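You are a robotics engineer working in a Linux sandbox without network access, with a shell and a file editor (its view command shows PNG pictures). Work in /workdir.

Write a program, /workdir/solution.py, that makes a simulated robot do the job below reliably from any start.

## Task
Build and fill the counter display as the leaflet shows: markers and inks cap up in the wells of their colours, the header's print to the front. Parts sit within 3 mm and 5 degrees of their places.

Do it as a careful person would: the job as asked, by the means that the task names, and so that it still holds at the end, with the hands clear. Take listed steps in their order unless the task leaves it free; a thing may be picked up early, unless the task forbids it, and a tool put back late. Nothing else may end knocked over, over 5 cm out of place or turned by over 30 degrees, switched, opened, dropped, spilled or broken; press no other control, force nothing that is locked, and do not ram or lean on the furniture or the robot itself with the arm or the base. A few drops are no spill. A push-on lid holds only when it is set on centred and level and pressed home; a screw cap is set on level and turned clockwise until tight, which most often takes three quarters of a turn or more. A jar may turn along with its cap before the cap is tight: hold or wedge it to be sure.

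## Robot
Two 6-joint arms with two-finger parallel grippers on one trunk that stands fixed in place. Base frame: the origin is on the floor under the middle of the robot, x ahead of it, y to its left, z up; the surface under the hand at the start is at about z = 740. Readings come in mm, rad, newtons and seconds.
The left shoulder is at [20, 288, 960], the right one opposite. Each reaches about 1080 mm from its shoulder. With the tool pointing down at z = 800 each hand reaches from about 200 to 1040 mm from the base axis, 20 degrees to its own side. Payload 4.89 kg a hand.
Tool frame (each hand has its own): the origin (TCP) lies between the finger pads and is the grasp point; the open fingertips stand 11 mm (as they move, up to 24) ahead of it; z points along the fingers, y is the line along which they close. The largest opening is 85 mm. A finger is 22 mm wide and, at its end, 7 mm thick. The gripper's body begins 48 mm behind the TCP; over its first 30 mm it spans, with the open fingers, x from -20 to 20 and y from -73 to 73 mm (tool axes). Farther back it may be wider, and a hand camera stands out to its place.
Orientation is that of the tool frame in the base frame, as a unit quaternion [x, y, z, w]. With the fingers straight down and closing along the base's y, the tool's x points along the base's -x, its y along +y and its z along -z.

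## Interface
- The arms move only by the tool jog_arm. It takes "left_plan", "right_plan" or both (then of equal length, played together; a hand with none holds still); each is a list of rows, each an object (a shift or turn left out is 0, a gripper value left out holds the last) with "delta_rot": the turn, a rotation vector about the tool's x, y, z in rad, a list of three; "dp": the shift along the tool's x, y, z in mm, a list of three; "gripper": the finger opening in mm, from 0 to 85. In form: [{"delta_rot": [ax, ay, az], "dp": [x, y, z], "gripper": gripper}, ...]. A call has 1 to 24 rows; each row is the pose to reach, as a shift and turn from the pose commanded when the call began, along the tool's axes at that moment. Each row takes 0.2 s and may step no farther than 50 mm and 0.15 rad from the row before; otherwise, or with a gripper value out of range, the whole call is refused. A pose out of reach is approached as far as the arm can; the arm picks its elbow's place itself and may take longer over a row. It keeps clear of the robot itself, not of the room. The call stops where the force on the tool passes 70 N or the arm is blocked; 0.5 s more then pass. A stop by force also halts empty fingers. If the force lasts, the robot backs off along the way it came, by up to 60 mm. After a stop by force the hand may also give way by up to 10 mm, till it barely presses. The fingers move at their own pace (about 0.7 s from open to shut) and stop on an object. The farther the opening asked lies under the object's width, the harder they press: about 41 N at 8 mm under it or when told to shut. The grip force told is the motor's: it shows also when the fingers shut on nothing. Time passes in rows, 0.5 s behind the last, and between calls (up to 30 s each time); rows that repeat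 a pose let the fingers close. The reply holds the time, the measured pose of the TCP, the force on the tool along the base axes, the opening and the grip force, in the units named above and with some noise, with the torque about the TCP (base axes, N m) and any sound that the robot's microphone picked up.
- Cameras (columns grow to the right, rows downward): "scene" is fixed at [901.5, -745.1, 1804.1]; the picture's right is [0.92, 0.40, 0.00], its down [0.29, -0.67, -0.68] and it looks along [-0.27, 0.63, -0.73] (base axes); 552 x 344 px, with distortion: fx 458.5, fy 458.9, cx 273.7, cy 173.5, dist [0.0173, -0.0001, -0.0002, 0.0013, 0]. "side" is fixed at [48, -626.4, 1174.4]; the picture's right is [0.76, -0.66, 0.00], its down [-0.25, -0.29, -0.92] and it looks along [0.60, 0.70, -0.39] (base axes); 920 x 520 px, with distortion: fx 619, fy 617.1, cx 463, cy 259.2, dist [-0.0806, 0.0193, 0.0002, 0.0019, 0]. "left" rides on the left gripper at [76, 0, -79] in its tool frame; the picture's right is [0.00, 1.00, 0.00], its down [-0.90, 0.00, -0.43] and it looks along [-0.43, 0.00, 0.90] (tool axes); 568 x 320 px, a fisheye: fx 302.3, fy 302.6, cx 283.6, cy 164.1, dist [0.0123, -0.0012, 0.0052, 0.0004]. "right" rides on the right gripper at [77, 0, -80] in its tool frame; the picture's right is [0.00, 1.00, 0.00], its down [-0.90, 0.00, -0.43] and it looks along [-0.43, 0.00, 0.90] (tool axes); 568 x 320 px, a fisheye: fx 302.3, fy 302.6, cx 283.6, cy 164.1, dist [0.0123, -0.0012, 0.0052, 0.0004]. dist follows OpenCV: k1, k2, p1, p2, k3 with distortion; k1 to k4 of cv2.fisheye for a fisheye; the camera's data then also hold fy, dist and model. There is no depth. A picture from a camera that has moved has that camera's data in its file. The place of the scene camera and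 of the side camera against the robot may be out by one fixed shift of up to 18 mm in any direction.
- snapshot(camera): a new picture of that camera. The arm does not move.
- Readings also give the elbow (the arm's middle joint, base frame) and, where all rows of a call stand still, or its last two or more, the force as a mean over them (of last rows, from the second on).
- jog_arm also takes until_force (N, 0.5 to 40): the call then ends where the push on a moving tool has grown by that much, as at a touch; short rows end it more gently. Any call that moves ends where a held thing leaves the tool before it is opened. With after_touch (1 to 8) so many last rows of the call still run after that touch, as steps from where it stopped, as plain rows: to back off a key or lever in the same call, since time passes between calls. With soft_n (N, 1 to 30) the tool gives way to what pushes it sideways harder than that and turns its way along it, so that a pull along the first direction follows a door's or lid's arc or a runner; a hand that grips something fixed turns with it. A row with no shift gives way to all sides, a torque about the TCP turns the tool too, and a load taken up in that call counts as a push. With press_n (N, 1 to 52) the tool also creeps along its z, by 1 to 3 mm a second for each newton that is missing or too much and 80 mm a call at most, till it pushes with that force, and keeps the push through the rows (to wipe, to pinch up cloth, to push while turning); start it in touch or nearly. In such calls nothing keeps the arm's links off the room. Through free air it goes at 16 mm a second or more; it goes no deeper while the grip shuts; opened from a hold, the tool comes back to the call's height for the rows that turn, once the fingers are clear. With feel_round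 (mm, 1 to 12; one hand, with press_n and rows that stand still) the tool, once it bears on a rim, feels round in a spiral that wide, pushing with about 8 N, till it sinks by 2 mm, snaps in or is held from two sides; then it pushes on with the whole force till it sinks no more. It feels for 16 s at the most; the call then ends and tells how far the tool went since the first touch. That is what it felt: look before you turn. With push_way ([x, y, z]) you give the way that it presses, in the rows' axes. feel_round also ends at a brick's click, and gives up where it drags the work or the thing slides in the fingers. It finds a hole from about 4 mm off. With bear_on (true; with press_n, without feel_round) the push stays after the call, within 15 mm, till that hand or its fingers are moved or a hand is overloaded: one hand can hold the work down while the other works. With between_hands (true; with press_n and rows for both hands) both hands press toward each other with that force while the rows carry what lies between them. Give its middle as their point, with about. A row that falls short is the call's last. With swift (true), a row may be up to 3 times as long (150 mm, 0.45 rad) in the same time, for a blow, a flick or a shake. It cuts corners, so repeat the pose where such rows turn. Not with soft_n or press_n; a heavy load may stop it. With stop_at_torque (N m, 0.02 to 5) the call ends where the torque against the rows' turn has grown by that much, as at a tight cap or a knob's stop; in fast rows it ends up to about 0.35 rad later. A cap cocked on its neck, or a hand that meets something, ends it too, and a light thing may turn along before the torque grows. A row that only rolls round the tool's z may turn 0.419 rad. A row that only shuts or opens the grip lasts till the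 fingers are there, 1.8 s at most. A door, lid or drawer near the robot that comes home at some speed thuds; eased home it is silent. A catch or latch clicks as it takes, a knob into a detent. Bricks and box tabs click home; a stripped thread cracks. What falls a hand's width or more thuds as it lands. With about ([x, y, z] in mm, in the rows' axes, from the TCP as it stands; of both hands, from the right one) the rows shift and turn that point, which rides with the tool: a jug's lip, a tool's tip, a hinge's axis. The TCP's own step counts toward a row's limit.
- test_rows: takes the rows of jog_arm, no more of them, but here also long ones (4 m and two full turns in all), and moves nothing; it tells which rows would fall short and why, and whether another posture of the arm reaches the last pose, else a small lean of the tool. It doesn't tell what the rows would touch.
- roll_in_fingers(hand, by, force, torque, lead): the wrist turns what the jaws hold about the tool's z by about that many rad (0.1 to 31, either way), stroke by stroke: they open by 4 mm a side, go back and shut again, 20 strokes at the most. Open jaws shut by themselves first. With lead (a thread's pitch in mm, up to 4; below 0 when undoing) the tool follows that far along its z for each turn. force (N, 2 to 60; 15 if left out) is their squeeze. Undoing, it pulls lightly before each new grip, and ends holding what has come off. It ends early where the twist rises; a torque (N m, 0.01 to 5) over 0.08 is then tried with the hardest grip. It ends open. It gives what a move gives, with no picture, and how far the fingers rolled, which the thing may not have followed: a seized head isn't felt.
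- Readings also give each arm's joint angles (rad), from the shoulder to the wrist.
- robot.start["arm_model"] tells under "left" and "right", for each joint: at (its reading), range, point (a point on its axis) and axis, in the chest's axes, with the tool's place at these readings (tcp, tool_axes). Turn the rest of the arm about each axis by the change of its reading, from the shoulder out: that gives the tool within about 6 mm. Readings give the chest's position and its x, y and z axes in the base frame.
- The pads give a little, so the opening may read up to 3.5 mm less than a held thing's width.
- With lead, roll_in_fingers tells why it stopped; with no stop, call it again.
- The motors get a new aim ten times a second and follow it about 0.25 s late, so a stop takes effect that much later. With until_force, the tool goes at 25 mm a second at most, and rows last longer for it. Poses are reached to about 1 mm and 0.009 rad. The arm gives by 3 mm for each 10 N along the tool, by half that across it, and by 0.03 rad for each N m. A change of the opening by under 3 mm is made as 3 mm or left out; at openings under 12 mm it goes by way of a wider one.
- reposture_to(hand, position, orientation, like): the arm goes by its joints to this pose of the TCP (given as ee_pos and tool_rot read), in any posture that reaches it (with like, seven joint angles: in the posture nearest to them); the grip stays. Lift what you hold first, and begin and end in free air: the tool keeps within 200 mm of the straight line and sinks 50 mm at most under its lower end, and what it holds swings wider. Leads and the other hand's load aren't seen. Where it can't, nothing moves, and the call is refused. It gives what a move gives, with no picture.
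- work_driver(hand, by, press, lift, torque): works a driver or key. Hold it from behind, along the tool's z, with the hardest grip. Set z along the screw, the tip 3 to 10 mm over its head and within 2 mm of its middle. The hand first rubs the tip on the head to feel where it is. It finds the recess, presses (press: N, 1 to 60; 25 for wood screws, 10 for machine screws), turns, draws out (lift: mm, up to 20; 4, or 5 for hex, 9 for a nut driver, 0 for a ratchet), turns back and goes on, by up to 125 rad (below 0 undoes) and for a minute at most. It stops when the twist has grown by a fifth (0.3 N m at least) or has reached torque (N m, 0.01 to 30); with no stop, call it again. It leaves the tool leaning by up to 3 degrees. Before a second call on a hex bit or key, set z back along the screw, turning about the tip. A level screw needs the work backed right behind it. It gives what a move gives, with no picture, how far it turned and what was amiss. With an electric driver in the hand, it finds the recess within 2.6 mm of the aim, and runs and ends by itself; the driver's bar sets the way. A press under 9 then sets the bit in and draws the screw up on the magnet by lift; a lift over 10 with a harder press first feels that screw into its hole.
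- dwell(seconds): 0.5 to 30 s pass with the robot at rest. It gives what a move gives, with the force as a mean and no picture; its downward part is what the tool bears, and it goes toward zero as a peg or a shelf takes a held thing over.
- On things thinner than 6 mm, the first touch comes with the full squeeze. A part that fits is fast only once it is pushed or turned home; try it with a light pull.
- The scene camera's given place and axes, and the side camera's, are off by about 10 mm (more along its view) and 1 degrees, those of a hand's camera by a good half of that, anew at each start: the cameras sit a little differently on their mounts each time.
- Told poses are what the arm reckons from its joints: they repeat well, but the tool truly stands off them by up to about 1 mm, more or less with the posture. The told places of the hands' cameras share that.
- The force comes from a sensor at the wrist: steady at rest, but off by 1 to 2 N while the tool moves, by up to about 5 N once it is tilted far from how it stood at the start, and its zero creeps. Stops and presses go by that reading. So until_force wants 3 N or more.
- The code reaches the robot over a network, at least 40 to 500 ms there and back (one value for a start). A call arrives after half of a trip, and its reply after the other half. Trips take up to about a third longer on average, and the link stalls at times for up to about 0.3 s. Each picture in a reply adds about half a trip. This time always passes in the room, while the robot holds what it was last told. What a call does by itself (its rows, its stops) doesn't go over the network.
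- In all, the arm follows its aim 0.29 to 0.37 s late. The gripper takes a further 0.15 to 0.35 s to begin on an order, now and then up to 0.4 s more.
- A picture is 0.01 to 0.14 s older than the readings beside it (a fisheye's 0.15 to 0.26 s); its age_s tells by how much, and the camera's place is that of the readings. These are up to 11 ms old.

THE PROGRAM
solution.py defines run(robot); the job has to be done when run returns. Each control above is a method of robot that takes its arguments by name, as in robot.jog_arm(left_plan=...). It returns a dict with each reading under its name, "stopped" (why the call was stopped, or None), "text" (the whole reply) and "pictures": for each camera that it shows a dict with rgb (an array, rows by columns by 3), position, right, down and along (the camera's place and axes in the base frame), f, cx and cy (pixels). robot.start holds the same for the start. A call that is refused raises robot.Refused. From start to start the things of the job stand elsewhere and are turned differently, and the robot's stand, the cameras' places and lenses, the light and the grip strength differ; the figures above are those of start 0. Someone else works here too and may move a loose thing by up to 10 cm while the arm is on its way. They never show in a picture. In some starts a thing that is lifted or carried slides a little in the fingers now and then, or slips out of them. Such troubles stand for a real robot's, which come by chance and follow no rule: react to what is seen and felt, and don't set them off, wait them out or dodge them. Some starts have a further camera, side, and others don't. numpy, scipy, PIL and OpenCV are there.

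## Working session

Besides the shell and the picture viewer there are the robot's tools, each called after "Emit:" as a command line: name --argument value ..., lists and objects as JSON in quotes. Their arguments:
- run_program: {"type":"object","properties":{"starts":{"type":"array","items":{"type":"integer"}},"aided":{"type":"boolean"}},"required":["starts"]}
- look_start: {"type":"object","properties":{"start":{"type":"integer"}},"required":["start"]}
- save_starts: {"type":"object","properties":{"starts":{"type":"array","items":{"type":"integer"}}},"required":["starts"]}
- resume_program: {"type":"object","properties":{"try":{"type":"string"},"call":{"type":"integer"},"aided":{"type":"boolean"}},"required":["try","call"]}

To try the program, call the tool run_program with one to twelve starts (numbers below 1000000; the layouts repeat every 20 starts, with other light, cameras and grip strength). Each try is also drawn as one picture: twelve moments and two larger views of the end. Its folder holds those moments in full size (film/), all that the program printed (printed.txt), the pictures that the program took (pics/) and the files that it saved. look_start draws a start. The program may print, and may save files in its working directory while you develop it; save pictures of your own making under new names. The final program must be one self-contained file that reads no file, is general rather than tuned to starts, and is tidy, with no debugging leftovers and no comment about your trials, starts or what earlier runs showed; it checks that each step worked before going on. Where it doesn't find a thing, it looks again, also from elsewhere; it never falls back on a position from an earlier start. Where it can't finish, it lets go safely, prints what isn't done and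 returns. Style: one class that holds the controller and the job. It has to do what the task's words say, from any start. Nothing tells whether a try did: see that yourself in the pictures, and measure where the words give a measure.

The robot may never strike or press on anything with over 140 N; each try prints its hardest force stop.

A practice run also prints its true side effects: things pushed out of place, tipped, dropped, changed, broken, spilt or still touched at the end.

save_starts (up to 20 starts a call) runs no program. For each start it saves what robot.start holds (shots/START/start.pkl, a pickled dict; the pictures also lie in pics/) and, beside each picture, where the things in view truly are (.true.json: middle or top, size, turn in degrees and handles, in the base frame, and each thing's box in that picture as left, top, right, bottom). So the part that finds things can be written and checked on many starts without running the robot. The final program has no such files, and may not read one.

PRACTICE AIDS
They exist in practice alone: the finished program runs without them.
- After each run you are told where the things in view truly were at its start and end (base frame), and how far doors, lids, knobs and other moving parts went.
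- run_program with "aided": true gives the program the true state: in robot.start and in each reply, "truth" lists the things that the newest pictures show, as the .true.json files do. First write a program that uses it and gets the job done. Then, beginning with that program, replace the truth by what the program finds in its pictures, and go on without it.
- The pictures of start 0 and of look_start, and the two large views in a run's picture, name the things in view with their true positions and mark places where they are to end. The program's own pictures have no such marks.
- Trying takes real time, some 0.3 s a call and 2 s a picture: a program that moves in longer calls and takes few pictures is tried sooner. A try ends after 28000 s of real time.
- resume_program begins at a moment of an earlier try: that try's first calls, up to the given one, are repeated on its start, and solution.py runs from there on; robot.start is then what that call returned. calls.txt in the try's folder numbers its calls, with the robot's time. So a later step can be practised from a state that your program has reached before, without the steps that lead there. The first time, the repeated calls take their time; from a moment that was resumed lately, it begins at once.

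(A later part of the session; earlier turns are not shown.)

```bash
cd /workdir; cat src/b_vision.py
```

```text
    # ------------------------------------------------------------ pictures

    @staticmethod
    def told_pose(picture):
        axes = Rotation.from_matrix(np.array([picture[k] for k in ("right", "down", "along")]).T)
        return twist(np.r_[picture["position"], axes.as_rotvec()])

    def snapshot(self, hand):
        """A hand camera's picture with its corrected pose and what hides parts of it."""
        picture = self.robot.snapshot(camera=hand)["pictures"][hand]
        told, rgb = self.told_pose(picture), picture["rgb"].astype(np.float32) / 255
        fingers = [(piece, self.tool(hand)) for piece in hand_model(self.opening(hand))[4:]]
        return Record(hand=hand, told=told, pose=told @ self.mount[hand], rgb=rgb, masks={},
                      light=cv2.GaussianBlur(rgb ** 2.2, (0, 0), 0.6), lens=np.array(picture["dist"]),
                      focal=np.array([picture["f"], picture["fy"]]),
                      centre=np.array([picture["cx"], picture["cy"]]),
                      fingers=fingers, other_hand=self.hand_solids(OTHER[hand]))

    @staticmethod
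    def project(view, points, pose=None):
        seen = apply(inverse(view.pose if pose is None else pose), points)
        radius = np.hypot(seen[..., 0], seen[..., 1]) + 1e-9
        theta = np.minimum(np.arctan2(radius, seen[..., 2]), 1.4)
        bent = theta * np.polyval(np.r_[view.lens[::-1], 1], theta ** 2)
        return seen[..., :2] * (bent / radius)[..., None] * view.focal + view.centre

    @staticmethod
    def in_picture(view, pixels, border=0):
        height, width = view.rgb.shape[:2]
        return ((pixels >= border) & (pixels <= np.array([width, height]) - 1 - border)).all(-1)

    @staticmethod
    def sample(image, pixels):
        pixels = pixels.astype(np.float32)
        return cv2.remap(image, pixels[..., 0], pixels[..., 1], cv2.INTER_LINEAR,
                         borderMode=cv2.BORDER_REPLICATE)

    @staticmethod
    def entry(piece, pose, eye, points, grown=0.0):
        """Where the rays from eye enter a solid: 1 is at their points, inf a miss."""
        back = inverse(pose)
        start = apply(back, eye)
        rays = apply(back, points) - start
        hit = np.full(len(points), np.inf)
        middle = piece.middle - start
        near = middle @ middle - (unit(rays) @ middle) ** 2 < (piece.radius + grown) ** 2
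        if near.any():
            outside = piece.planes[:, :3] @ start + piece.planes[:, 3] - grown
            rate = rays[near] @ piece.planes[:, :3].T + 1e-12
            reach = -outside / rate
            first = np.where(rate < 0, reach, 0).max(1)
            last = np.where(rate > 0, reach, np.inf).min(1)
            hit[near] = np.where((first < last) & (last > 0), first, np.inf)
        return hit

    def scenery(self, but):
        """The solids, with their poses, of all known things but one."""
        return [(piece, body.pose) for body in [self.base] + self.parts
                if body is not but and body.pose is not None for piece in body.solids]

    # ------------------------------------------------------------ fitting to edges

    @staticmethod
    def loops(body, eye):
        """The silhouettes of a body's solids and the outlines of the marks that face the eye."""
        for index, piece in enumerate(body.solids):
            rays = piece.corners - eye
            ahead = unit(unit(rays).mean(0))
            across = unit(np.cross(ahead, np.eye(3)[np.argmin(abs(ahead))]))
            flat = np.c_[rays @ across, rays @ np.cross(ahead, across)] / np.maximum(rays @ ahead, 1.0)[:, None]
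            order = cv2.convexHull(flat.astype(np.float32), returnPoints=False)[:, 0]
            yield piece.corners[order], piece.colour, 1, index
        for patch in body.marks:
            if patch.facing @ unit(eye - patch.corners.mean(0)) > 0.25:
                yield patch.corners, patch.colour, -1 if patch.hole else 1, -1

    def contour(self, body, pose, view):
        """Points on a body's edges that a view can show, in the body's frame.

        Each has a tangent, a direction out of its colour and that colour's name.
        """
        eye = apply(inverse(pose), view.pose[:3, 3])
        found = []
        for corners, colour, sign, owner in self.loops(body, eye):
            closed = np.vstack([corners, corners[:1]])
            sides = np.diff(closed, axis=0)
            seen = np.linalg.norm(np.diff(unit(closed - eye), axis=0), axis=1) * view.focal[0]
            ends = np.r_[0, np.cumsum(seen)]
            steps = np.arange(1.2, ends[-1], 2.5)
            side = np.searchsorted(ends, steps) - 1
            spots = closed[side] + sides[side] * ((steps - ends[side]) / seen[side])[:, None]
            normal = unit(np.cross(sides[side], spots - eye))
            normal *= sign * np.sign(((spots - corners.mean(0)) * normal).sum(1))[:, None]
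            found.append((spots, unit(sides[side]), normal, np.full(len(spots), colour), np.full(len(spots), owner)))
        points, tangents, outward, colours, owners = map(np.concatenate, zip(*found))

        world, eye = apply(pose, points), view.pose[:3, 3]
        keep = self.in_picture(view, self.project(view, world), 4) & (world[:, 2] > body.hidden)
        depth = np.linalg.norm(world - eye, axis=1)
        pixel_out = outward * (depth / view.focal[0])[:, None]
        beside, within = apply(pose, points + 2 * pixel_out), apply(pose, points - 0.7 * pixel_out)
        for piece, place in view.fingers + view.other_hand:
            keep &= self.entry(piece, place, eye, world, 1.5) > 1 - 1.5 / depth
        behind, backdrop = np.full(len(points), np.inf), np.full(len(points), "", object)
        for index, (piece, place) in enumerate([(s, pose) for s in body.solids] + self.scenery(body)):
            if index < len(body.solids):
                keep &= np.isin(owners, (-1, index)) | (self.entry(piece, place, eye, within) > 1 - 7.5 / depth)
            else:
                keep &= self.entry(piece, place, eye, world, 1.0) > 1 - 5 / depth
            hit = np.where(owners != index, self.entry(piece, place, eye, beside), np.inf)
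            backdrop[hit < behind] = piece.colour
            behind = np.minimum(behind, hit)
        keep &= (owners < 0) | (backdrop != colours)
        if body is self.base:
            # A side face is as white as the top, so only its lower edge counts, and only if it shows wide.
            face = -outward[:, 2] * BASE_TOP * view.focal[0] / depth
            inner = (abs(points[:, :2]) < (129, 69)).all(1)
            keep &= inner | (owners < 0) & (face < 0.3) | (points[:, 2] < 1) & (face > 9)
            for piece, place in self.scenery(body):
                if piece.colour == "white":
                    keep &= distance(piece, apply(inverse(place), world)) > 3
        return points[keep], tangents[keep], outward[keep], colours[keep]

    def match_edges(self, view, points, tangents, outward, colours, reach):
        """For each contour point: the image's normal, the edge found along it, and whether one was."""
        pixels = self.project(view, points)
        along = unit(self.project(view, points + 0.2 * tangents) - pixels)
        normals = np.c_[along[:, 1], -along[:, 0]]
        normals *= np.sign(((self.project(view, points + outward) - pixels) * normals).sum(1))[:, None]
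        steps = np.arange(-reach - 2, reach + 2.1, 0.5)
        line = pixels[:, None] + steps[None, :, None] * normals[:, None]
        light = sum(self.sample(view.light, line + k * along[:, None]) for k in (-1, 0, 1)) / 3
        seen = (light + 1e-4) ** (1 / 2.2)
        weights = np.array([CONTRAST[colour] for colour in colours])[:, None]
        level = (np.dstack([seen, seen.min(-1)]) * weights).sum(-1) / (seen.mean(-1) + 0.3)
        fall = np.maximum(level[:, 3:-5] - level[:, 5:-3], 0.5 * (level[:, :-8] - level[:, 8:]))
        steep = np.linalg.norm(light[:, 2:-4] - light[:, 4:-2], axis=-1)
        change = np.linalg.norm(seen[:, 3:-5] - seen[:, 5:-3], axis=-1)
        peak = (steep[:, 1:-1] >= steep[:, :-2]) & (steep[:, 1:-1] > steep[:, 2:])
        merit = np.where(peak & (fall > 0.015) & (change > 0.025), (abs(fall) * change) ** 0.3, 0)
        merit *= np.exp(-0.5 * (steps[4:-4] / reach) ** 2)
        best, rows = merit.argmax(1) + 1, np.arange(len(points))
        before, top, after = (steep[rows, best + k] for k in (-1, 0, 1))
        offset = steps[best + 3] + 0.25 * (before - after) / np.minimum(before - 2 * top + after, -1e-9)
        return normals, pixels + normals * offset[:, None], merit.max(1) > 0

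    def fit(self, body, views, start, sigma, axes=None, reaches=(7, 4, 2.5, 2)):
        """Fits a body's pose to the edges in the views.

        sigma says how far it may stray from start, in the frame axes (its own if None).
        The result tells the share of the contour that lies on edges, and their count.
        """
        axes = start if axes is None else axes
        local, step = inverse(axes) @ start, np.zeros(6)
        result = failure = Record(pose=start, share=0.0, count=0, merit=0.0)
        for reach in reaches:
            matches, total = [], 0
            for view in views:
                points, tangents, outward, colours = self.contour(body, result.pose, view)
                total += len(points)
                if len(points):
                    turn = result.pose[:3, :3].T
                    normals, edges, found = self.match_edges(
                        view, apply(result.pose, points), tangents @ turn, outward @ turn, colours, reach)
                    matches.append((view, points[found], normals[found], edges[found]))
            if sum(len(match[1]) for match in matches) < max(12, total / 4):
                return failure

            def misses(trial):
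                pose = axes @ twist(trial) @ local
                return np.concatenate([((self.project(v, apply(pose, p)) - e) * n).sum(1)
                                       for v, p, n, e in matches])

            miss = misses(step)
            slope = np.array([(misses(step + n) - miss) / n.sum() for n in np.diag([0.1] * 3 + [0.001] * 3)]).T
            change = np.zeros(6)
            for scale in np.geomspace(reach / 2, max(0.4, reach / 6), 6):
                weight = min(1, 70 / len(miss)) / (1 + ((miss + slope @ change) / scale) ** 2) / (2.5 * scale) ** 2
                system = slope.T @ (slope * weight[:, None]) + np.diag(sigma ** -2.0)
                change = -np.linalg.solve(system, slope.T @ (weight * miss) + step / sigma ** 2)
            step = step + change
            count = int((abs(misses(step)) < 0.9).sum())
            result = Record(pose=axes @ twist(step) @ local, share=count / total, count=count,
                            merit=count / total * np.sqrt(count))
        return result

    def best_fit(self, body, views, starts, sigma, axes=None):
        """The best of the fits from several starts; None unless the edges and the colour bear it out."""
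        fits = [self.fit(body, views, start, sigma, axes if axes is not None else frame(start[:3, 3]))
                for start in starts]
        fits = [fit for fit in fits if fit.share > 0.42 and fit.count > 18 and self.has_colour(body, views, fit.pose)]
        return max(fits, key=lambda fit: fit.merit, default=None)

    # ------------------------------------------------------------ finding parts by colour

    def mask(self, view, colour):
        """How much each pixel is of a colour; -1 where the fingers hide it."""
        if colour not in view.masks:
            hue, saturation, value = cv2.split(cv2.cvtColor(view.rgb / self.tint[view.hand], cv2.COLOR_RGB2HSV))
            if colour == "black":
                mask = (value < 0.66 * np.percentile(value, 60)) & (saturation * value < 0.07)
            elif colour == "white":
                mask = cv2.morphologyEx(value * (1 - saturation), cv2.MORPH_CLOSE, np.ones((5, 5)))
            else:
                middle, width = HUES[colour]
                mask = (abs(wrap(hue - middle)) < width) & (saturation > 0.25)
            mask = cv2.GaussianBlur(mask.astype(np.float32), (0, 0), 0.8)
            self.cover(mask, view, view.fingers, -1)
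            mask[[0, -1]] = mask[:, [0, -1]] = -1
            view.masks[colour] = mask
        return view.masks[colour]

    def cover(self, mask, view, solids, value):
        """Sets a mask to a value where solids, given with their poses, show in a view."""
        for piece, place in solids:
            points = np.linspace(piece.facets, np.roll(piece.facets, 1, axis=1), 5).reshape(-1, 3)
            pixels = self.project(view, apply(place, points + 1.5 * np.sign(points - piece.middle)))
            if self.in_picture(view, pixels).any():
                cv2.fillConvexPoly(mask, cv2.convexHull(pixels.round().astype(np.int32)), value)

    def unexplained(self, view, part):
        """A copy of a view in which other known parts of a part's colour don't count as that colour."""
        mask = self.mask(view, part.colour).copy()
        self.cover(mask, view, [(piece, other.pose) for other in self.parts for piece in other.coloured
                                if other is not part and other.pose is not None and piece.colour == part.colour], 0)
        return Record(**{**vars(view), "masks": {part.colour: mask}})

    def shown(self, view, colour, points):
        mask = self.mask(view, colour)
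        pixels = np.clip(self.project(view, points) + 0.5, 0, np.array(mask.shape[::-1]) - 1).astype(int)
        return mask[pixels[..., 1], pixels[..., 0]]

    def has_colour(self, body, views, pose):
        """Whether a part's colour shows where a pose puts it. A white thing passes."""
        if body.solids[0].colour == "white":
            return True
        points = apply(pose, body.probes[0])
        values = np.concatenate([self.shown(view, body.colour, points[points[:, 2] > body.hidden]) for view in views])
        return values[values >= 0].sum() > 0.15 * (values >= 0).sum()

    def filled(self, views, colour, points):
        """How well the views agree that a colour is at these points, from 0 to 1."""
        values = np.array([self.shown(view, colour, points) for view in views])
        return (np.maximum(values, 0).sum(0) / np.maximum((values >= 0).sum(0), min(2, len(views)))) ** 2

    def guesses(self, part, views, stance):
        """The poses in a stance (a pose over the origin) that best explain the part's colour."""
        probed = [apply(stance, points) for points in part.probes]
        middle = probed[0].mean(0) * [1, 1, 0]
        core, shell, label = (points[points[:, 2] > part.hidden] - middle for points in probed)
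        yaws = np.arange(0, 360, 360 if part.round and stance[2, 2] > 0.9 else 6)
        spots = np.stack(np.meshgrid(np.arange(130, 900, 4.0), np.arange(-680, 680, 4.0), 0), -1)
        nearest = core[np.argsort(np.linalg.norm(core[:, :2], axis=1))[:3]]
        rough = self.filled(views, part.colour, spots + nearest).mean(-1)
        # Patches wider than any part, such as shadows or the floor, don't count.
        rough = cv2.morphologyEx(rough, cv2.MORPH_TOPHAT, np.ones((17, 17))).ravel()
        spots = spots.reshape(-1, 3)[np.argsort(-rough)[:min(150000 // len(yaws), (rough > 0.1).sum())]]
        scores = np.zeros((len(spots), len(yaws)))
        for k, yaw in enumerate(yaws):
            def mean(colour, points):
                return self.filled(views, colour, spots[:, None] + apply(frame(yaw=yaw), points)).mean(1)

            scores[:, k] = mean(part.colour, core[:32]) - mean(part.colour, shell[:32])
            if part.colour == "black" and not part.hidden:
                # Shadows pass for black too, so the white label has to tell.
                scores[:, k] += 2 * (mean("white", label) - mean("white", core[:16]))
        found = []
        while len(found) < 20 and scores.size and scores.max() > 0.08:
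            spot, k = np.unravel_index(scores.argmax(), scores.shape)
            found.append(frame(spots[spot], yaws[k]) @ frame(-middle) @ stance)
            scores[np.ix_(np.linalg.norm(spots - spots[spot], axis=1) < 14, abs(wrap(yaws - yaws[k])) < 40)] = 0
        if part.kind == "header":
            found += [pose @ frame(yaw=180) for pose in found]
        elif stance[2, 2] < 0.1:
            found += [pose @ frame((0, 0, part.skin[:, 2].max()), pitch=180) for pose in found[:5]]
        return [pose for pose in found
                if self.clearance(apply(pose, part.probes[0]), self.scenery(part), 0) > -3]

    def search(self, part, views, anywhere):
        """Looks for a part in its holder and, with anywhere, also standing or lying elsewhere."""
        views = [self.unexplained(view, part) for view in views]
        sunk = part.hidden = TABLE_Z + part.holder[2]
        starts = self.guesses(part, views, frame((0, 0, TABLE_Z + part.rest)))
        lean = 1 if part.kind == "header" else 0.15
        found = held = self.best_fit(part, views, starts, spread((4, 4, 0.6), (lean, lean, 5)))
        at_home = held and (part.home is None or np.linalg.norm((held.pose - part.home)[:3, 3]) < 10)
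        if anywhere and not (at_home and held.share > 0.72):
            part.hidden = 0
            loose = self.search_loose(part, views)
            if loose and (not held or loose.merit > (1.15 if at_home else 1) * held.merit):
                found = loose
        if found is None or found.merit < 4.2:
            return False
        part.pose, part.seen, part.flat = found.pose, found.pose[:3, 3], found is held or found.flat
        if found is held:
            part.hidden, part.home = sunk, found.pose
        return True

    def search_loose(self, part, views):
        """The best fit of a part outside its holder. One flat on the table or on the base is favoured."""
        stances = [(raised(pose, lift), lift in (0, BASE_TOP))
                   for pose, lift in product([np.eye(4)] + part.lying, (0, 12, BASE_TOP, 35, 78))]
        leaning = [frame(pitch=pitch) @ pose for pose, pitch in product(part.lying[:1], (-60, -38, -18, 18))]
        stances += [(raised(pose, -apply(pose, part.skin)[:, 2].min()), False) for pose in leaning or [frame(roll=28)]]
        fits = []
        for stance, level in stances:
            starts = self.guesses(part, views, raised(stance, TABLE_Z))
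            for flat in {False, level}:
                sigma = spread((4, 4, 0.3), (0.2, 0.2, 6)) if flat else spread((4, 4, 4), (6, 6, 6))
                found = self.best_fit(part, views, starts, sigma)
                for _ in range(2):
                    found = found and self.best_fit(part, views, [found.pose], sigma)
                if found:
                    fits.append(Record(**vars(found), flat=flat))
        best = max(fits, key=lambda fit: fit.merit * (1.1 if fit.flat else 1), default=None)
        return best and self.settle(part, best)

    def settle(self, part, fit):
        """Lays a fit flat on the table if it is nearly so and nothing is near that could prop the part up."""
        for stance in part.lying or [np.eye(4)]:
            flat = frame((*fit.pose[:2, 3], TABLE_Z), yaw_of(fit.pose @ inverse(stance))) @ stance
            points = apply(flat, part.skin)
            if (abs(np.sort(apply(fit.pose, part.skin)[:, 2]) - np.sort(points[:, 2])).max() < 12
                    and self.clearance(points, self.holders() + self.scenery(part), 1, False) > 0):
                return Record(pose=flat, merit=fit.merit, flat=True)
        return fit

    def leaflet_block(self, views):
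        """The wedge that the leaflet's stand takes up, and its pose; None if no such white face shows."""
        def on_face(across, heights):
            return [(x, 0.53 * z, z) for x, z in product(across, heights)]

        across, heights = np.linspace(-195, 195, 12), (20, 60, 100, 140)
        within = on_face(across, (7,)) + on_face((-202, 202), heights)
        without = on_face(across, (-7,)) + on_face((-218, 218), heights)
        xs = np.arange(self.base.pose[0, 3] + 60, 1000, 6)
        spots = np.stack(np.meshgrid(xs, np.arange(-450, 450, 8), TABLE_Z), -1).reshape(-1, 1, 3)
        best, pose = 0.04, None
        for yaw in range(-126, -53, 3):
            inside, outside = (np.array([self.shown(view, "white", spots + apply(frame(yaw=yaw), points))
                                         for view in views]) for points in (within, without))
            score = np.where((inside >= 0) & (outside >= 0), np.clip(inside - outside, -0.15, 0.15), 0).mean((0, 2))
            if score.max() > best:
                best, pose = score.max(), frame(spots[score.argmax(), 0], yaw)
        corners = on_face((-215, 215), (0, 265)) + list(product((-215, 215), (195,), (0, 265)))
        return None if pose is None else (hull_of(None, np.array(corners)), pose)

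    # ------------------------------------------------------------ finding the base

    def table_plan(self, view, xs, ys):
        """A view as seen from straight above, at the height of the base's top, and its median colour."""
        grid = np.stack([*np.meshgrid(xs, ys), np.full((len(ys), len(xs)), TABLE_Z + BASE_TOP)], -1)
        pixels = self.project(view, grid)
        plan, shown = self.sample(cv2.GaussianBlur(view.rgb, (0, 0), 1), pixels), self.in_picture(view, pixels)
        grey = np.median(plan[shown], axis=0)
        return np.where(shown[..., None], plan / grey, 1), grey

    def base_guesses(self, view):
        """Poses at which the base's top correlates best with a view."""
        cell, half = 2.5, 64
        xs, ys = np.arange(100, 900, cell), np.arange(-560, 560, cell)
        plan, grey = self.table_plan(view, xs, ys)
        self.tint.setdefault(view.hand, grey / grey.mean())
        paints = dict(white=(0.6, 0.6, 0.6), black=(0.35, 0.35, 0.35), blue=(0.4, 0.9, 1.5),
                      green=(0.5, 1.25, 0.7), orange=(1.6, 1.1, 0.5), red=(1.5, 0.5, 0.5),
                      purple=(0.85, 0.5, 1.1))
        fine = np.ones((8 * half, 8 * half, 3), np.float32)

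        def paint(corners, colour):
            spots = np.round(corners[:, :2] * 4 / cell + 4 * half - 0.5).astype(np.int32)
            cv2.fillConvexPoly(fine, spots, colour)

        paint(outline(130, 70), (1.6, 1.6, 1.6))
        for patch in self.base.marks[1:]:
            paint(patch.corners, paints[patch.colour])
            if not patch.hole:
                paint(0.72 * patch.corners + 0.28 * patch.corners.mean(0), (0.7, 0.7, 0.7))

        def features(image):
            image = cv2.GaussianBlur(image.astype(np.float32), (0, 0), 1)
            level = image.mean(-1, keepdims=True)
            image = level + 2.5 * (image - level)
            return image - cv2.GaussianBlur(image, (0, 0), 8)

        pattern = features(cv2.resize(fine, (2 * half, 2 * half), interpolation=cv2.INTER_AREA))
        plan = features(plan)
        guesses = []
        for yaw in range(0, 360, 5):
            turn = cv2.getRotationMatrix2D((half - 0.5, half - 0.5), -yaw, 1)
            score = cv2.matchTemplate(plan, cv2.warpAffine(pattern, turn, pattern.shape[:2]), cv2.TM_CCORR)
            _, best, _, (col, row) = cv2.minMaxLoc(score)
            guesses.append((best, xs[col] + (half - 0.5) * cell, ys[row] + (half - 0.5) * cell, yaw))
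        return [frame((x, y, TABLE_Z), yaw) for _, x, y, yaw in sorted(guesses, reverse=True)[:4]]

    def solve_mount(self, sightings):
        """A camera's true place on its hand, from the base's poses fitted in several views.

        Returns the correction, the base's pose and the worst view's miss in pixels.
        """
        spots = np.array(list(product((-110, 0, 110), (-50, 50), (BASE_TOP,))))
        seen = [self.project(view, apply(pose, spots)) for view, pose in sightings]
        first = sightings[0][1]
        flat = frame((*first[:2, 3], TABLE_Z), yaw_of(first))

        def misses(x):
            points = apply(flat @ twist(x[6:]), spots)
            return np.array([self.project(view, points, view.told @ twist(x[:6])) - pixels
                             for (view, _), pixels in zip(sightings, seen)])

        sigma = np.r_[spread((10, 10, 15), (1, 1, 1)), spread((99, 99, 1), (0.05, 0.05, 99))]
        x = least_squares(lambda x: np.r_[misses(x).ravel() / 0.7, x / sigma], np.zeros(12), x_scale=sigma).x
        worst = np.sqrt((misses(x) ** 2).sum(-1).mean(-1)).max()
        return twist(x[:6]), flat @ twist(x[6:]), worst
```

```bash
cd /workdir; cat src/c_motion.py; sed -n 1,260p src/d_job.py
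```

```text
    # ------------------------------------------------------------ moving

    def tool(self, hand):
        turn = Rotation.from_quat(self.state[f"{hand}_tool_rot"]).as_rotvec()
        return twist(np.r_[self.state[f"{hand}_ee_pos"], turn])

    def opening(self, hand):
        return self.state[f"{hand}_opening"]

    def force(self, hand):
        return np.array(self.state[f"{hand}_contact_force"])

    def hand_solids(self, hand):
        return [(piece, self.tool(hand)) for piece in hand_model(self.opening(hand))]

    @staticmethod
    def middle_yaw(hand, pose):
        """The tool's yaw at which the last joint is in the middle of its range."""
        arm = apply(pose, (0, 0, -240))[:2] - (60, 420 * SIDE[hand])
        return np.degrees(np.arctan2(arm[1], arm[0]) + SIDE[hand] * np.arcsin(min(1, 134 / np.linalg.norm(arm))))

    def coordinates(self, hand, pose):
        """Position, yaw, pitch and roll of a tool pose, with the yaw that the wrist can reach."""
        yaw, roll, pitch = Rotation.from_matrix((pose @ DOWN)[:3, :3]).as_euler("ZXY", degrees=True)
        middle = self.middle_yaw(hand, pose)
        return np.r_[pose[:3, 3], middle + wrap(yaw - middle), pitch, roll]

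    def path(self, hand, start, end, step, turn):
        """Tool poses on the straight way from start to end, at most a step and a turn apart."""
        first, last = self.coordinates(hand, start), self.coordinates(hand, end)
        count = int(max(np.linalg.norm((last - first)[:3]) / step, abs(last - first)[3:].sum() / turn)) + 1
        return [frame(x[:3], *x[3:]) @ DOWN for x in np.linspace(first, last, count + 1)[1:]]

    def rows(self, hand, poses):
        """Poses as rows, with rotation vectors that run on past half a turn."""
        rows, turn = [], np.zeros(3)
        for pose in poses:
            step = untwist(inverse(self.tool(hand)) @ pose)
            turn = min((step[3:], step[3:] - 2 * np.pi * unit(step[3:])), key=lambda v: np.linalg.norm(v - turn))
            rows.append(dict(dp=step[:3].tolist(), delta_rot=turn.tolist()))
        return rows

    def in_reach(self, hand, poses):
        return "every row is in reach" in self.robot.test_rows(**{f"{hand}_plan": self.rows(hand, poses)})["text"]

    def reachable(self, hand, pose):
        """Whether the arm can come over a pose from where it is, and down to it."""
        start, height = self.tool(hand), max(SAFE_Z, pose[2, 3])
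        over = at_height(start, max(height, start[2, 3]))
        return self.in_reach(hand, [over, *self.path(hand, over, at_height(pose, height), 300, 60), pose])

    def jog(self, hand, rows, **options):
        """Runs rows, and notices if a held part has gone."""
        self.state = self.robot.jog_arm(**{f"{hand}_plan": rows}, **options)
        load = self.load
        if load:
            load.part.pose = self.tool(load.hand) @ load.in_hand
            if self.opening(load.hand) < load.width - 2.5:
                load.part.seen, self.load = load.part.pose[:3, 3], None
                raise RuntimeError("it slipped out of the fingers")

    def set_fingers(self, hand, opening):
        if abs(self.opening(hand) - opening) > 2:
            self.jog(hand, [dict(gripper=opening)])
            self.jog(hand, [dict(gripper=opening)])

    def move(self, hand, target, step=45, touch=None):
        """Moves straight to a pose. With touch (N) it stops at a contact and tells if there was one."""
        poses = self.path(hand, self.tool(hand), target, step, 8)
        while poses:
            now, poses = poses[:20], poses[20:]
            self.jog(hand, self.rows(hand, now + now[-1:]), **(dict(until_force=touch) if touch else {}))
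            if self.state["stopped"] and touch:
                return True
            if self.state["stopped"] or np.linalg.norm((self.tool(hand) - now[-1])[:3, 3]) > 8:
                raise RuntimeError(f"the {hand} arm fell short ({self.state['stopped'] or 'out of reach'})")
        return False

    def line_up(self, hand, target, point=(0, 0, 0)):
        """Moves sideways until a point of the tool frame is over where the target pose has it."""
        for _ in range(4):
            now = self.tool(hand)
            miss = np.linalg.norm((apply(now, point) - apply(target, point))[:2])
            if miss < 0.5 and np.linalg.norm(untwist(inverse(now) @ target)[3:]) < 0.012:
                break
            self.move(hand, at_height(target, now[2, 3]), step=15)

    def feel_for_opening(self, hand):
        """Presses a held part down and moves it round in a small spiral until it sinks in."""
        down = self.tool(hand)[:3, :3].T @ -UP
        self.jog(hand, [dict(dp=[0, 0, 0])] * 2, press_n=15, feel_round=4, push_way=down.tolist())

    def obstacles(self, hand, part):
        """The solids that a hand which handles a part has to keep off."""
        return self.scenery(part) + ([self.leaflet] if self.leaflet else []) + self.hand_solids(OTHER[hand])

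    def holders(self, taken=None):
        """Rough blocks for the racks and the tray in which the parts were found, but that of one to be taken out."""
        return [(solid(None, *((z, *part.holder[:2]) for z in (-40, part.holder[2]))), at_height(part.home, TABLE_Z))
                for part in self.parts if part.home is not None and not (part is taken and part.hidden)]

    @staticmethod
    def clearance(points, obstacles, enough, table=True):
        """The least gap between points and the obstacles or the table, but at most enough."""
        least = min(enough, points[:, 2].min() - TABLE_Z) if table else enough
        for piece, pose in obstacles:
            near = np.linalg.norm(points - apply(pose, piece.middle), axis=1) < piece.radius + enough
            if near.any():
                least = min(least, distance(piece, apply(inverse(pose), points[near])).min())
        return least

    def travel(self, hand, target):
        """Goes up and across to above a pose, just high enough to clear everything known."""
        start, body = self.tool(hand), skin(hand_model(self.opening(hand)))[::3]
        part = self.load.part if self.load and self.load.hand == hand else None
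        if part:
            body = np.vstack([body, apply(self.load.in_hand, part.skin)])
        lowest = max(start[2, 3], target[2, 3])
        start, end = at_height(start, lowest), at_height(target, lowest)
        swept = np.vstack([apply(pose, body) for pose in [start] + self.path(hand, start, end, 20, 8)])
        obstacles = self.obstacles(hand, part) + self.holders()
        for rise in range(0, 330, 15):
            if self.clearance(swept + rise * UP, obstacles, 30) >= 30:
                break
        else:
            raise RuntimeError(f"the {hand} hand has no free way")
        # Near the shoulder, the elbow folds to its end unless the hand goes higher.
        way = [start] + self.path(hand, start, end, 100, 25)
        rise = next((higher for higher in range(rise, rise + 240, 60)
                     if self.in_reach(hand, [raised(pose, higher) for pose in way])), rise)
        if lowest + rise > self.tool(hand)[2, 3] + 2:
            self.move(hand, raised(start, rise), step=30)
        self.move(hand, raised(end, rise))

    def park(self, hand):
        """Takes a hand out of the way, high on its own side."""
        target = frame((380, 430 * SIDE[hand], SAFE_Z + 40)) @ DOWN
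        if np.linalg.norm((self.tool(hand) - target)[:2, 3]) > 10:
            self.travel(hand, target)

    def look(self, hand, spot, yaw, pitch, away):
        """A view of a spot from a safe height, or None if the hand can't get there."""
        pose = frame(spot, yaw, pitch) @ DOWN
        eye, along = self.camera[hand][:3, 3], self.camera[hand][:3, 2]
        pose[:3, 3] -= pose[:3, :3] @ (eye + away * along)
        along = pose[:3, :3] @ along
        pose[:3, 3] += along * max(0, SAFE_Z - pose[2, 3]) / along[2]
        body = apply(pose, skin(hand_model(85)))
        if self.clearance(body, self.hand_solids(OTHER[hand]), 70) < 70 or not self.reachable(hand, pose):
            return None
        self.travel(hand, pose)
        if self.tool(hand)[2, 3] > pose[2, 3] + 3:
            self.move(hand, pose)
        self.set_fingers(hand, 85)
        return self.snapshot(hand)

    # ------------------------------------------------------------ knowing where things are

    def set_base(self, pose):
        for part in self.parts:
            if part.placed:
                part.pose = pose @ inverse(self.base.pose) @ part.pose
        self.base.pose = pose

    def fit_base(self, view, start, sigma):
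        """The base's pose in a view, fitted with the parts in it as they stand at start."""
        known = self.base.pose
        self.set_base(start)
        found = self.fit(self.base, [view], start, sigma, reaches=(9, 6, 4, 2.5, 2))
        self.set_base(start if known is None else known)
        return found

    def find_base(self, hand):
        """Finds the base anywhere on the table. Returns the view and the pose fitted in it."""
        self.park(OTHER[hand])
        bridge = self.parts[2]
        for y, yaw in product((0, 150, -150), (0, -40, 40)):
            view = self.look(hand, (480, y, TABLE_Z), yaw * SIDE[hand], 18, 440)
            if view is None:
                continue
            starts = self.base_guesses(view)
            if bridge.placed:
                stance = frame((0, 0, TABLE_Z + BRIDGE_SEAT))
                starts += [pose @ frame(yaw=spin) @ inverse(bridge.goal)
                           for pose, spin in product(self.guesses(bridge, [view], stance)[:8], bridge.spins)]
            found = max((self.fit_base(view, start, spread((10, 10, 15), (1, 1, 4))) for start in starts),
                        key=lambda fit: fit.merit)
            if found.share > 0.72 and found.count > 80:
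                self.set_base(frame((*found.pose[:2, 3], TABLE_Z), yaw_of(found.pose)))
                return view, found.pose
        raise RuntimeError("the base is not to be seen")

    def calibrate(self, hand):
        """Measures how a hand's camera sits, from views of the base all round."""
        for _ in range(3):
            sightings = [self.find_base(hand)]
            for yaw, pitch, away in ((0, 15, 340), (-70, -5, 350), (-130, 15, 330), (-30, -15, 400), (60, 20, 330)):
                self.mount[hand], pose, _ = self.solve_mount(sightings)
                view = self.look(hand, apply(pose, BASE_TOP * UP), yaw * SIDE[hand], pitch, away)
                if view is not None:
                    found = self.fit_base(view, pose, spread((10, 10, 15), (1, 1, 4)))
                    if found.share > 0.7:
                        sightings.append((view, found.pose))
            self.mount[hand], pose, worst = self.solve_mount(sightings)
            if len(sightings) > 4 and worst < 0.9:
                return self.set_base(pose)
            self.mount[hand] = np.eye(4)
        raise RuntimeError(f"the {hand} camera's views of the base don't agree")

    def find_leaflet(self, hand):
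        """Finds the leaflet's stand behind the base, so that the hands keep off it."""
        spot = self.base.pose[:3, 3] + (230, 0, 40)
        views = [view for yaw in (-25, 25) if (view := self.look(hand, spot, yaw, -10, 560))]
        if views:
            self.leaflet = self.leaflet_block(views)

    def track_base(self, views):
        """Follows the base in the first view that shows it, and lines the others up with that one.

        Returns the views; none at all if the base isn't about where it was.
        """
        lined_up, tracked = [], False
        for view in views:
            level = frame((*self.base.pose[:2, 3], TABLE_Z), yaw_of(self.base.pose))
            found = self.fit_base(view, level, spread((4, 4, 0.7), (0.1, 0.1, 2)))
            if found.share > 0.62 and found.count > 40:
                if tracked:
                    view = Record(**{**vars(view), "pose": self.base.pose @ inverse(found.pose) @ view.pose})
                else:
                    self.set_base(found.pose)
                tracked = True
            lined_up.append(view)
        return lined_up if tracked else []

    def find(self, part, anywhere=False):
        """Looks for a part round where it was last seen, or its like, and then all over the table."""
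        if len(self.wide_views) > 1 and not anywhere and self.search(part, self.wide_views, False):
            return
        like = [other.seen for other in self.parts if other.kind == part.kind and other.seen is not None]
        first = part.seen if part.seen is not None else np.mean(like or [(540, 300 * SIDE[part.hand], 0)], axis=0)
        others = sorted(product((380, 620), (-400, -130, 130, 400)), key=lambda p: np.linalg.norm(first[:2] - p))
        for x, y in [first[:2]] + others:
            hand = self.hand_for(part, y)
            self.park(OTHER[hand])
            self.wide_views = []
            for yaw, pitch in ((0, -5), (-45, 10), (35, 10), (-90, 15)):
                view = self.look(hand, (x, y, TABLE_Z + 50), yaw * SIDE[hand], pitch, 400)
                if view is None:
                    continue
                self.wide_views = self.wide_views[-2:] + [view]
                count = len(self.wide_views)
                if count > 1 and self.search(part, self.wide_views, anywhere or count > 2):
                    return
        raise RuntimeError(f"the {part.name} is not to be seen")

    def follow(self, part, view):
        """Brings a loose part's pose up to date from a near view."""
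        axes = frame(apply(part.pose, (0, 0, 0 if part.hidden else part.grip[0] / 2)), yaw_of(part.pose))
        if part.kind == "header":
            # It shows only edge-on, and it may lean either way.
            sigma = spread((0.3, 4, 0.5), (1, 0.2, 3))
            starts = [part.pose @ frame((0, y, 0), roll=lean) for y, lean in product((0, -2, 2), (0, -1.2, 1.2))]
            found = (self.best_fit(part, [view], starts[:1], sigma, axes)
                     or self.best_fit(part, [view], starts, sigma, axes))
        else:
            sigma = spread((4, 4, 0.5 if part.hidden else 0.15), (0.15, 0.15, 3))
            found = part.flat and self.best_fit(part, [view], [part.pose], sigma, axes)
            if not found and not part.hidden:
                starts = [part.pose, raised(part.pose, 4)]
                found = self.best_fit(part, self.wide_views + [view], starts, spread((4, 4, 1.5), (2, 2, 3)), axes)
                part.flat = False
        if not found:
            raise RuntimeError("it is not where it was")
        part.pose, part.seen = found.pose, found.pose[:3, 3]

    def measure_grip(self, views):
        """Fits how the held part sits in the fingers. Returns the fit.

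        The part may have slid down, and one that has met a rim may have pivoted between the pads.
        """
        load, tool = self.load, self.tool(self.load.hand)
        axes, gripped = frame(tool[:3, 3], yaw_of(tool @ DOWN)), tool @ load.gripped
        pivots = load.knocked and len(views) > 1
        sigma = spread((2 if len(views) > 1 else 0.4, 1.5, 2), (0.2, 4 if pivots else 0.4, 0.5))
        starts = [axes @ frame(pitch=pitch) @ inverse(axes) @ raised(gripped, -load.slid)
                  for pitch in ((0, -3, 3) if pivots else (0,))]
        found = self.best_fit(load.part, views, starts, sigma, axes)
        if load.part.kind != "header" or len(views) > 1:
            other = self.best_fit(load.part, views, [raised(gripped, -slide) for slide in range(0, 44, 4)], sigma, axes)
            if other and other.share > 0.5 and other.count > 40 and (not found or other.merit > 1.15 * found.merit):
                found = other
        if found:
            load.in_hand, load.part.pose = inverse(tool) @ found.pose, found.pose
            load.slid = gripped[2, 3] - found.pose[2, 3]
            if pivots:
                load.gripped = inverse(tool) @ raised(found.pose, load.slid)
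        return found

    def centre_camera(self):
        """Trims a camera's mount until the held part shows midway between the fingers.

        Far things stay where they show, since the mount was measured on those.
        """
        load, near, far = self.load, 110, 370
        off = apply(load.in_hand, (0, 0, load.part.grip[0]))[1]
        turn = 0.7 * np.clip(off, -2, 2) / (far - near)
        self.mount[load.hand] = self.mount[load.hand] @ twist(np.array([-far * turn, 0, 0, 0, turn, 0]))

    def confirm(self, part, views):
        """Whether the views show a part seated in its place rather than caught above it."""
        part.hidden, goal = 0, self.base.pose @ part.goal
        leans = np.linspace(-2.4, 2.4, 7) if part.kind == "header" else [0]
        seated = self.best_fit(part, views, [goal @ frame(roll=lean) for lean in leans],
                               spread((0.8, 0.8, 3), (1.5, 1.5, 0.7)))
        if seated is None:
            return False
        caught = part.kind != "header" and self.best_fit(part, views, [raised(goal, rise) for rise in (9, 18)],
                                                         spread((4, 4, 2), (4, 4, 2)))
        if caught and caught.share > seated.share and caught.pose[2, 3] > goal[2, 3] + 7:
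            return False
        off = inverse(goal) @ seated.pose
        if np.linalg.norm(off[:2, 3]) < 2.7 and abs(off[2, 3]) < 5 and angle(off[:3, 2], UP) < 4:
            part.pose, part.placed = seated.pose, True
        return part.placed

    def check(self, part, cameras):
        """Draws the first of the hands up off a part, and confirms its seat in views from before and after."""
        hand, part.placed = cameras[0], False
        views = [self.snapshot(hand)]
        self.move(hand, raised(self.tool(hand), 55), step=12)
        views += [self.snapshot(camera) for camera in cameras]
        return self.confirm(part, self.track_base(views) or views)

    def inspect(self, part):
        """Whether a part that has left the hand over its place is seated there after all."""
        hand, (height, yaws, pitch) = part.hand, part.grip
        if np.linalg.norm(part.seen[:2] - (self.base.pose @ part.goal)[:2, 3]) > 40:
            return False
        self.park(OTHER[hand])
        seat = self.best_seat(hand, part, inverse(frame((0, 0, height), yaws[0], pitch) @ DOWN))
        if seat is None:
            return False
        self.set_fingers(hand, part.opening)
        self.travel(hand, raised(seat.pose, 120))
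        self.move(hand, raised(seat.pose, 45), step=5, touch=7)
        return self.accept(part, [hand] + self.post_watcher(hand, part))

    # ------------------------------------------------------------ choosing grips

    @staticmethod
    def hand_for(part, y):
        return part.hand if y * SIDE[part.hand] > -130 else OTHER[part.hand]

    def best_pose(self, hand, part, poses, opening, costs=repeat(0)):
        """Of tool poses, the one in reach with the most room, the least turn of the wrist and the least cost.

        Poses like those that have failed before are shunned.
        """
        body, obstacles, holders = skin(hand_model(opening)), self.obstacles(hand, part), self.holders(part)
        ranked = []
        for pose, cost in zip(poses, costs):
            turn = abs(self.coordinates(hand, pose)[3] - self.middle_yaw(hand, pose))
            points = np.vstack([apply(pose, body), apply(raised(pose, 30), body)])
            if turn < 170 and abs(pose[2, 1]) < 0.2 and (gap := self.clearance(points, obstacles, 10)) > 0:
                repeats = sum(np.linalg.norm((pose - other)[:3, 3]) < 8 and abs(pose[:3, 1] @ other[:3, 1]) > 0.9
                              for other in self.shunned)
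                cost += 10 - self.clearance(points, holders, gap) + (turn / 80) ** 2 + 12 * repeats
                ranked.append(Record(pose=pose, opening=opening, cost=cost))
        ranked.sort(key=lambda option: option.cost)
        return next((option for option in ranked if self.reachable(hand, option.pose)), None)

    def best_seat(self, hand, part, in_hand):
        """The best tool pose that puts a held part in its place."""
        goal = self.base.pose @ part.goal
        poses = [goal @ frame(yaw=spin) @ inverse(in_hand) for spin in part.spins]
        return self.best_pose(hand, part, poses, part.opening)

    @staticmethod
    def kept_above(floor, width, tool):
        """A tool pose, raised until fingers that have closed to a width are clear of a height."""
        fingers = np.vstack([piece.corners for piece in hand_model(width)[4:]])
        return raised(tool, max(0, max(floor, TABLE_Z) + 1.5 - apply(tool, fingers)[:, 2].min()))

    def best_grasp(self, hand, part):
        """The tool pose with which an upright part can best be both taken and put in its place."""
        height, yaws, favoured = part.grip
        floor, options = part.pose[2, 3] - (20 if part.hidden else 0), []
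        shifts = (0, 45, -45, 85, -85) if part.kind == "bridge" else (0,)
        ways = [(shift, 0) for shift in shifts] + [(0, pitch) for pitch in (-10, 10, 20, -20, 40)]
        for order, (shift, pitch) in enumerate(ways):
            for yaw in yaws:
                hold = frame((shift, 0, height), yaw, favoured + pitch) @ DOWN
                poses = [self.kept_above(floor, part.width, part.pose @ frame(yaw=spin) @ hold) for spin in part.spins]
                grasp = self.best_pose(hand, part, poses, part.opening)
                seat = grasp and self.best_seat(hand, part, self.in_hand(part, grasp.pose))
                if seat:
                    grasp.cost += seat.cost + order
                    options.append(grasp)
            if any(option.cost < 12 + order for option in options):
                break
        return min(options, key=lambda option: option.cost, default=None)

    def has_room(self, hand, part, poses, opening, margin):
        """Whether the hand and the end of its forearm keep a margin off all other things in these poses."""
        body = skin(hand_model(opening))[::2]
        forearm = [(x, y * SIDE[hand], -65) for x, y in product((-160, -100, -40), range(-50, 190, 25))]
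        points = np.vstack([np.vstack([apply(pose, body),
                                       apply(frame(apply(pose, (0, 0, -242)), self.middle_yaw(hand, pose)), forearm)])
                            for pose in poses])
        obstacles = self.obstacles(hand, part) + self.holders()
        return (points[:, 2].min() > TABLE_Z - 2 and self.clearance(points, obstacles, margin, False) >= margin
                and all(self.reachable(hand, pose) for pose in poses))

    def slants(self, part, lying):
        """Pairs of tool poses: one takes a part lying on the table at a slant, the other then stands it on its foot."""
        heading, spot = yaw_of(lying, 2), apply(lying, (0, 0, 0.58 * part.skin[:, 2].max()))
```

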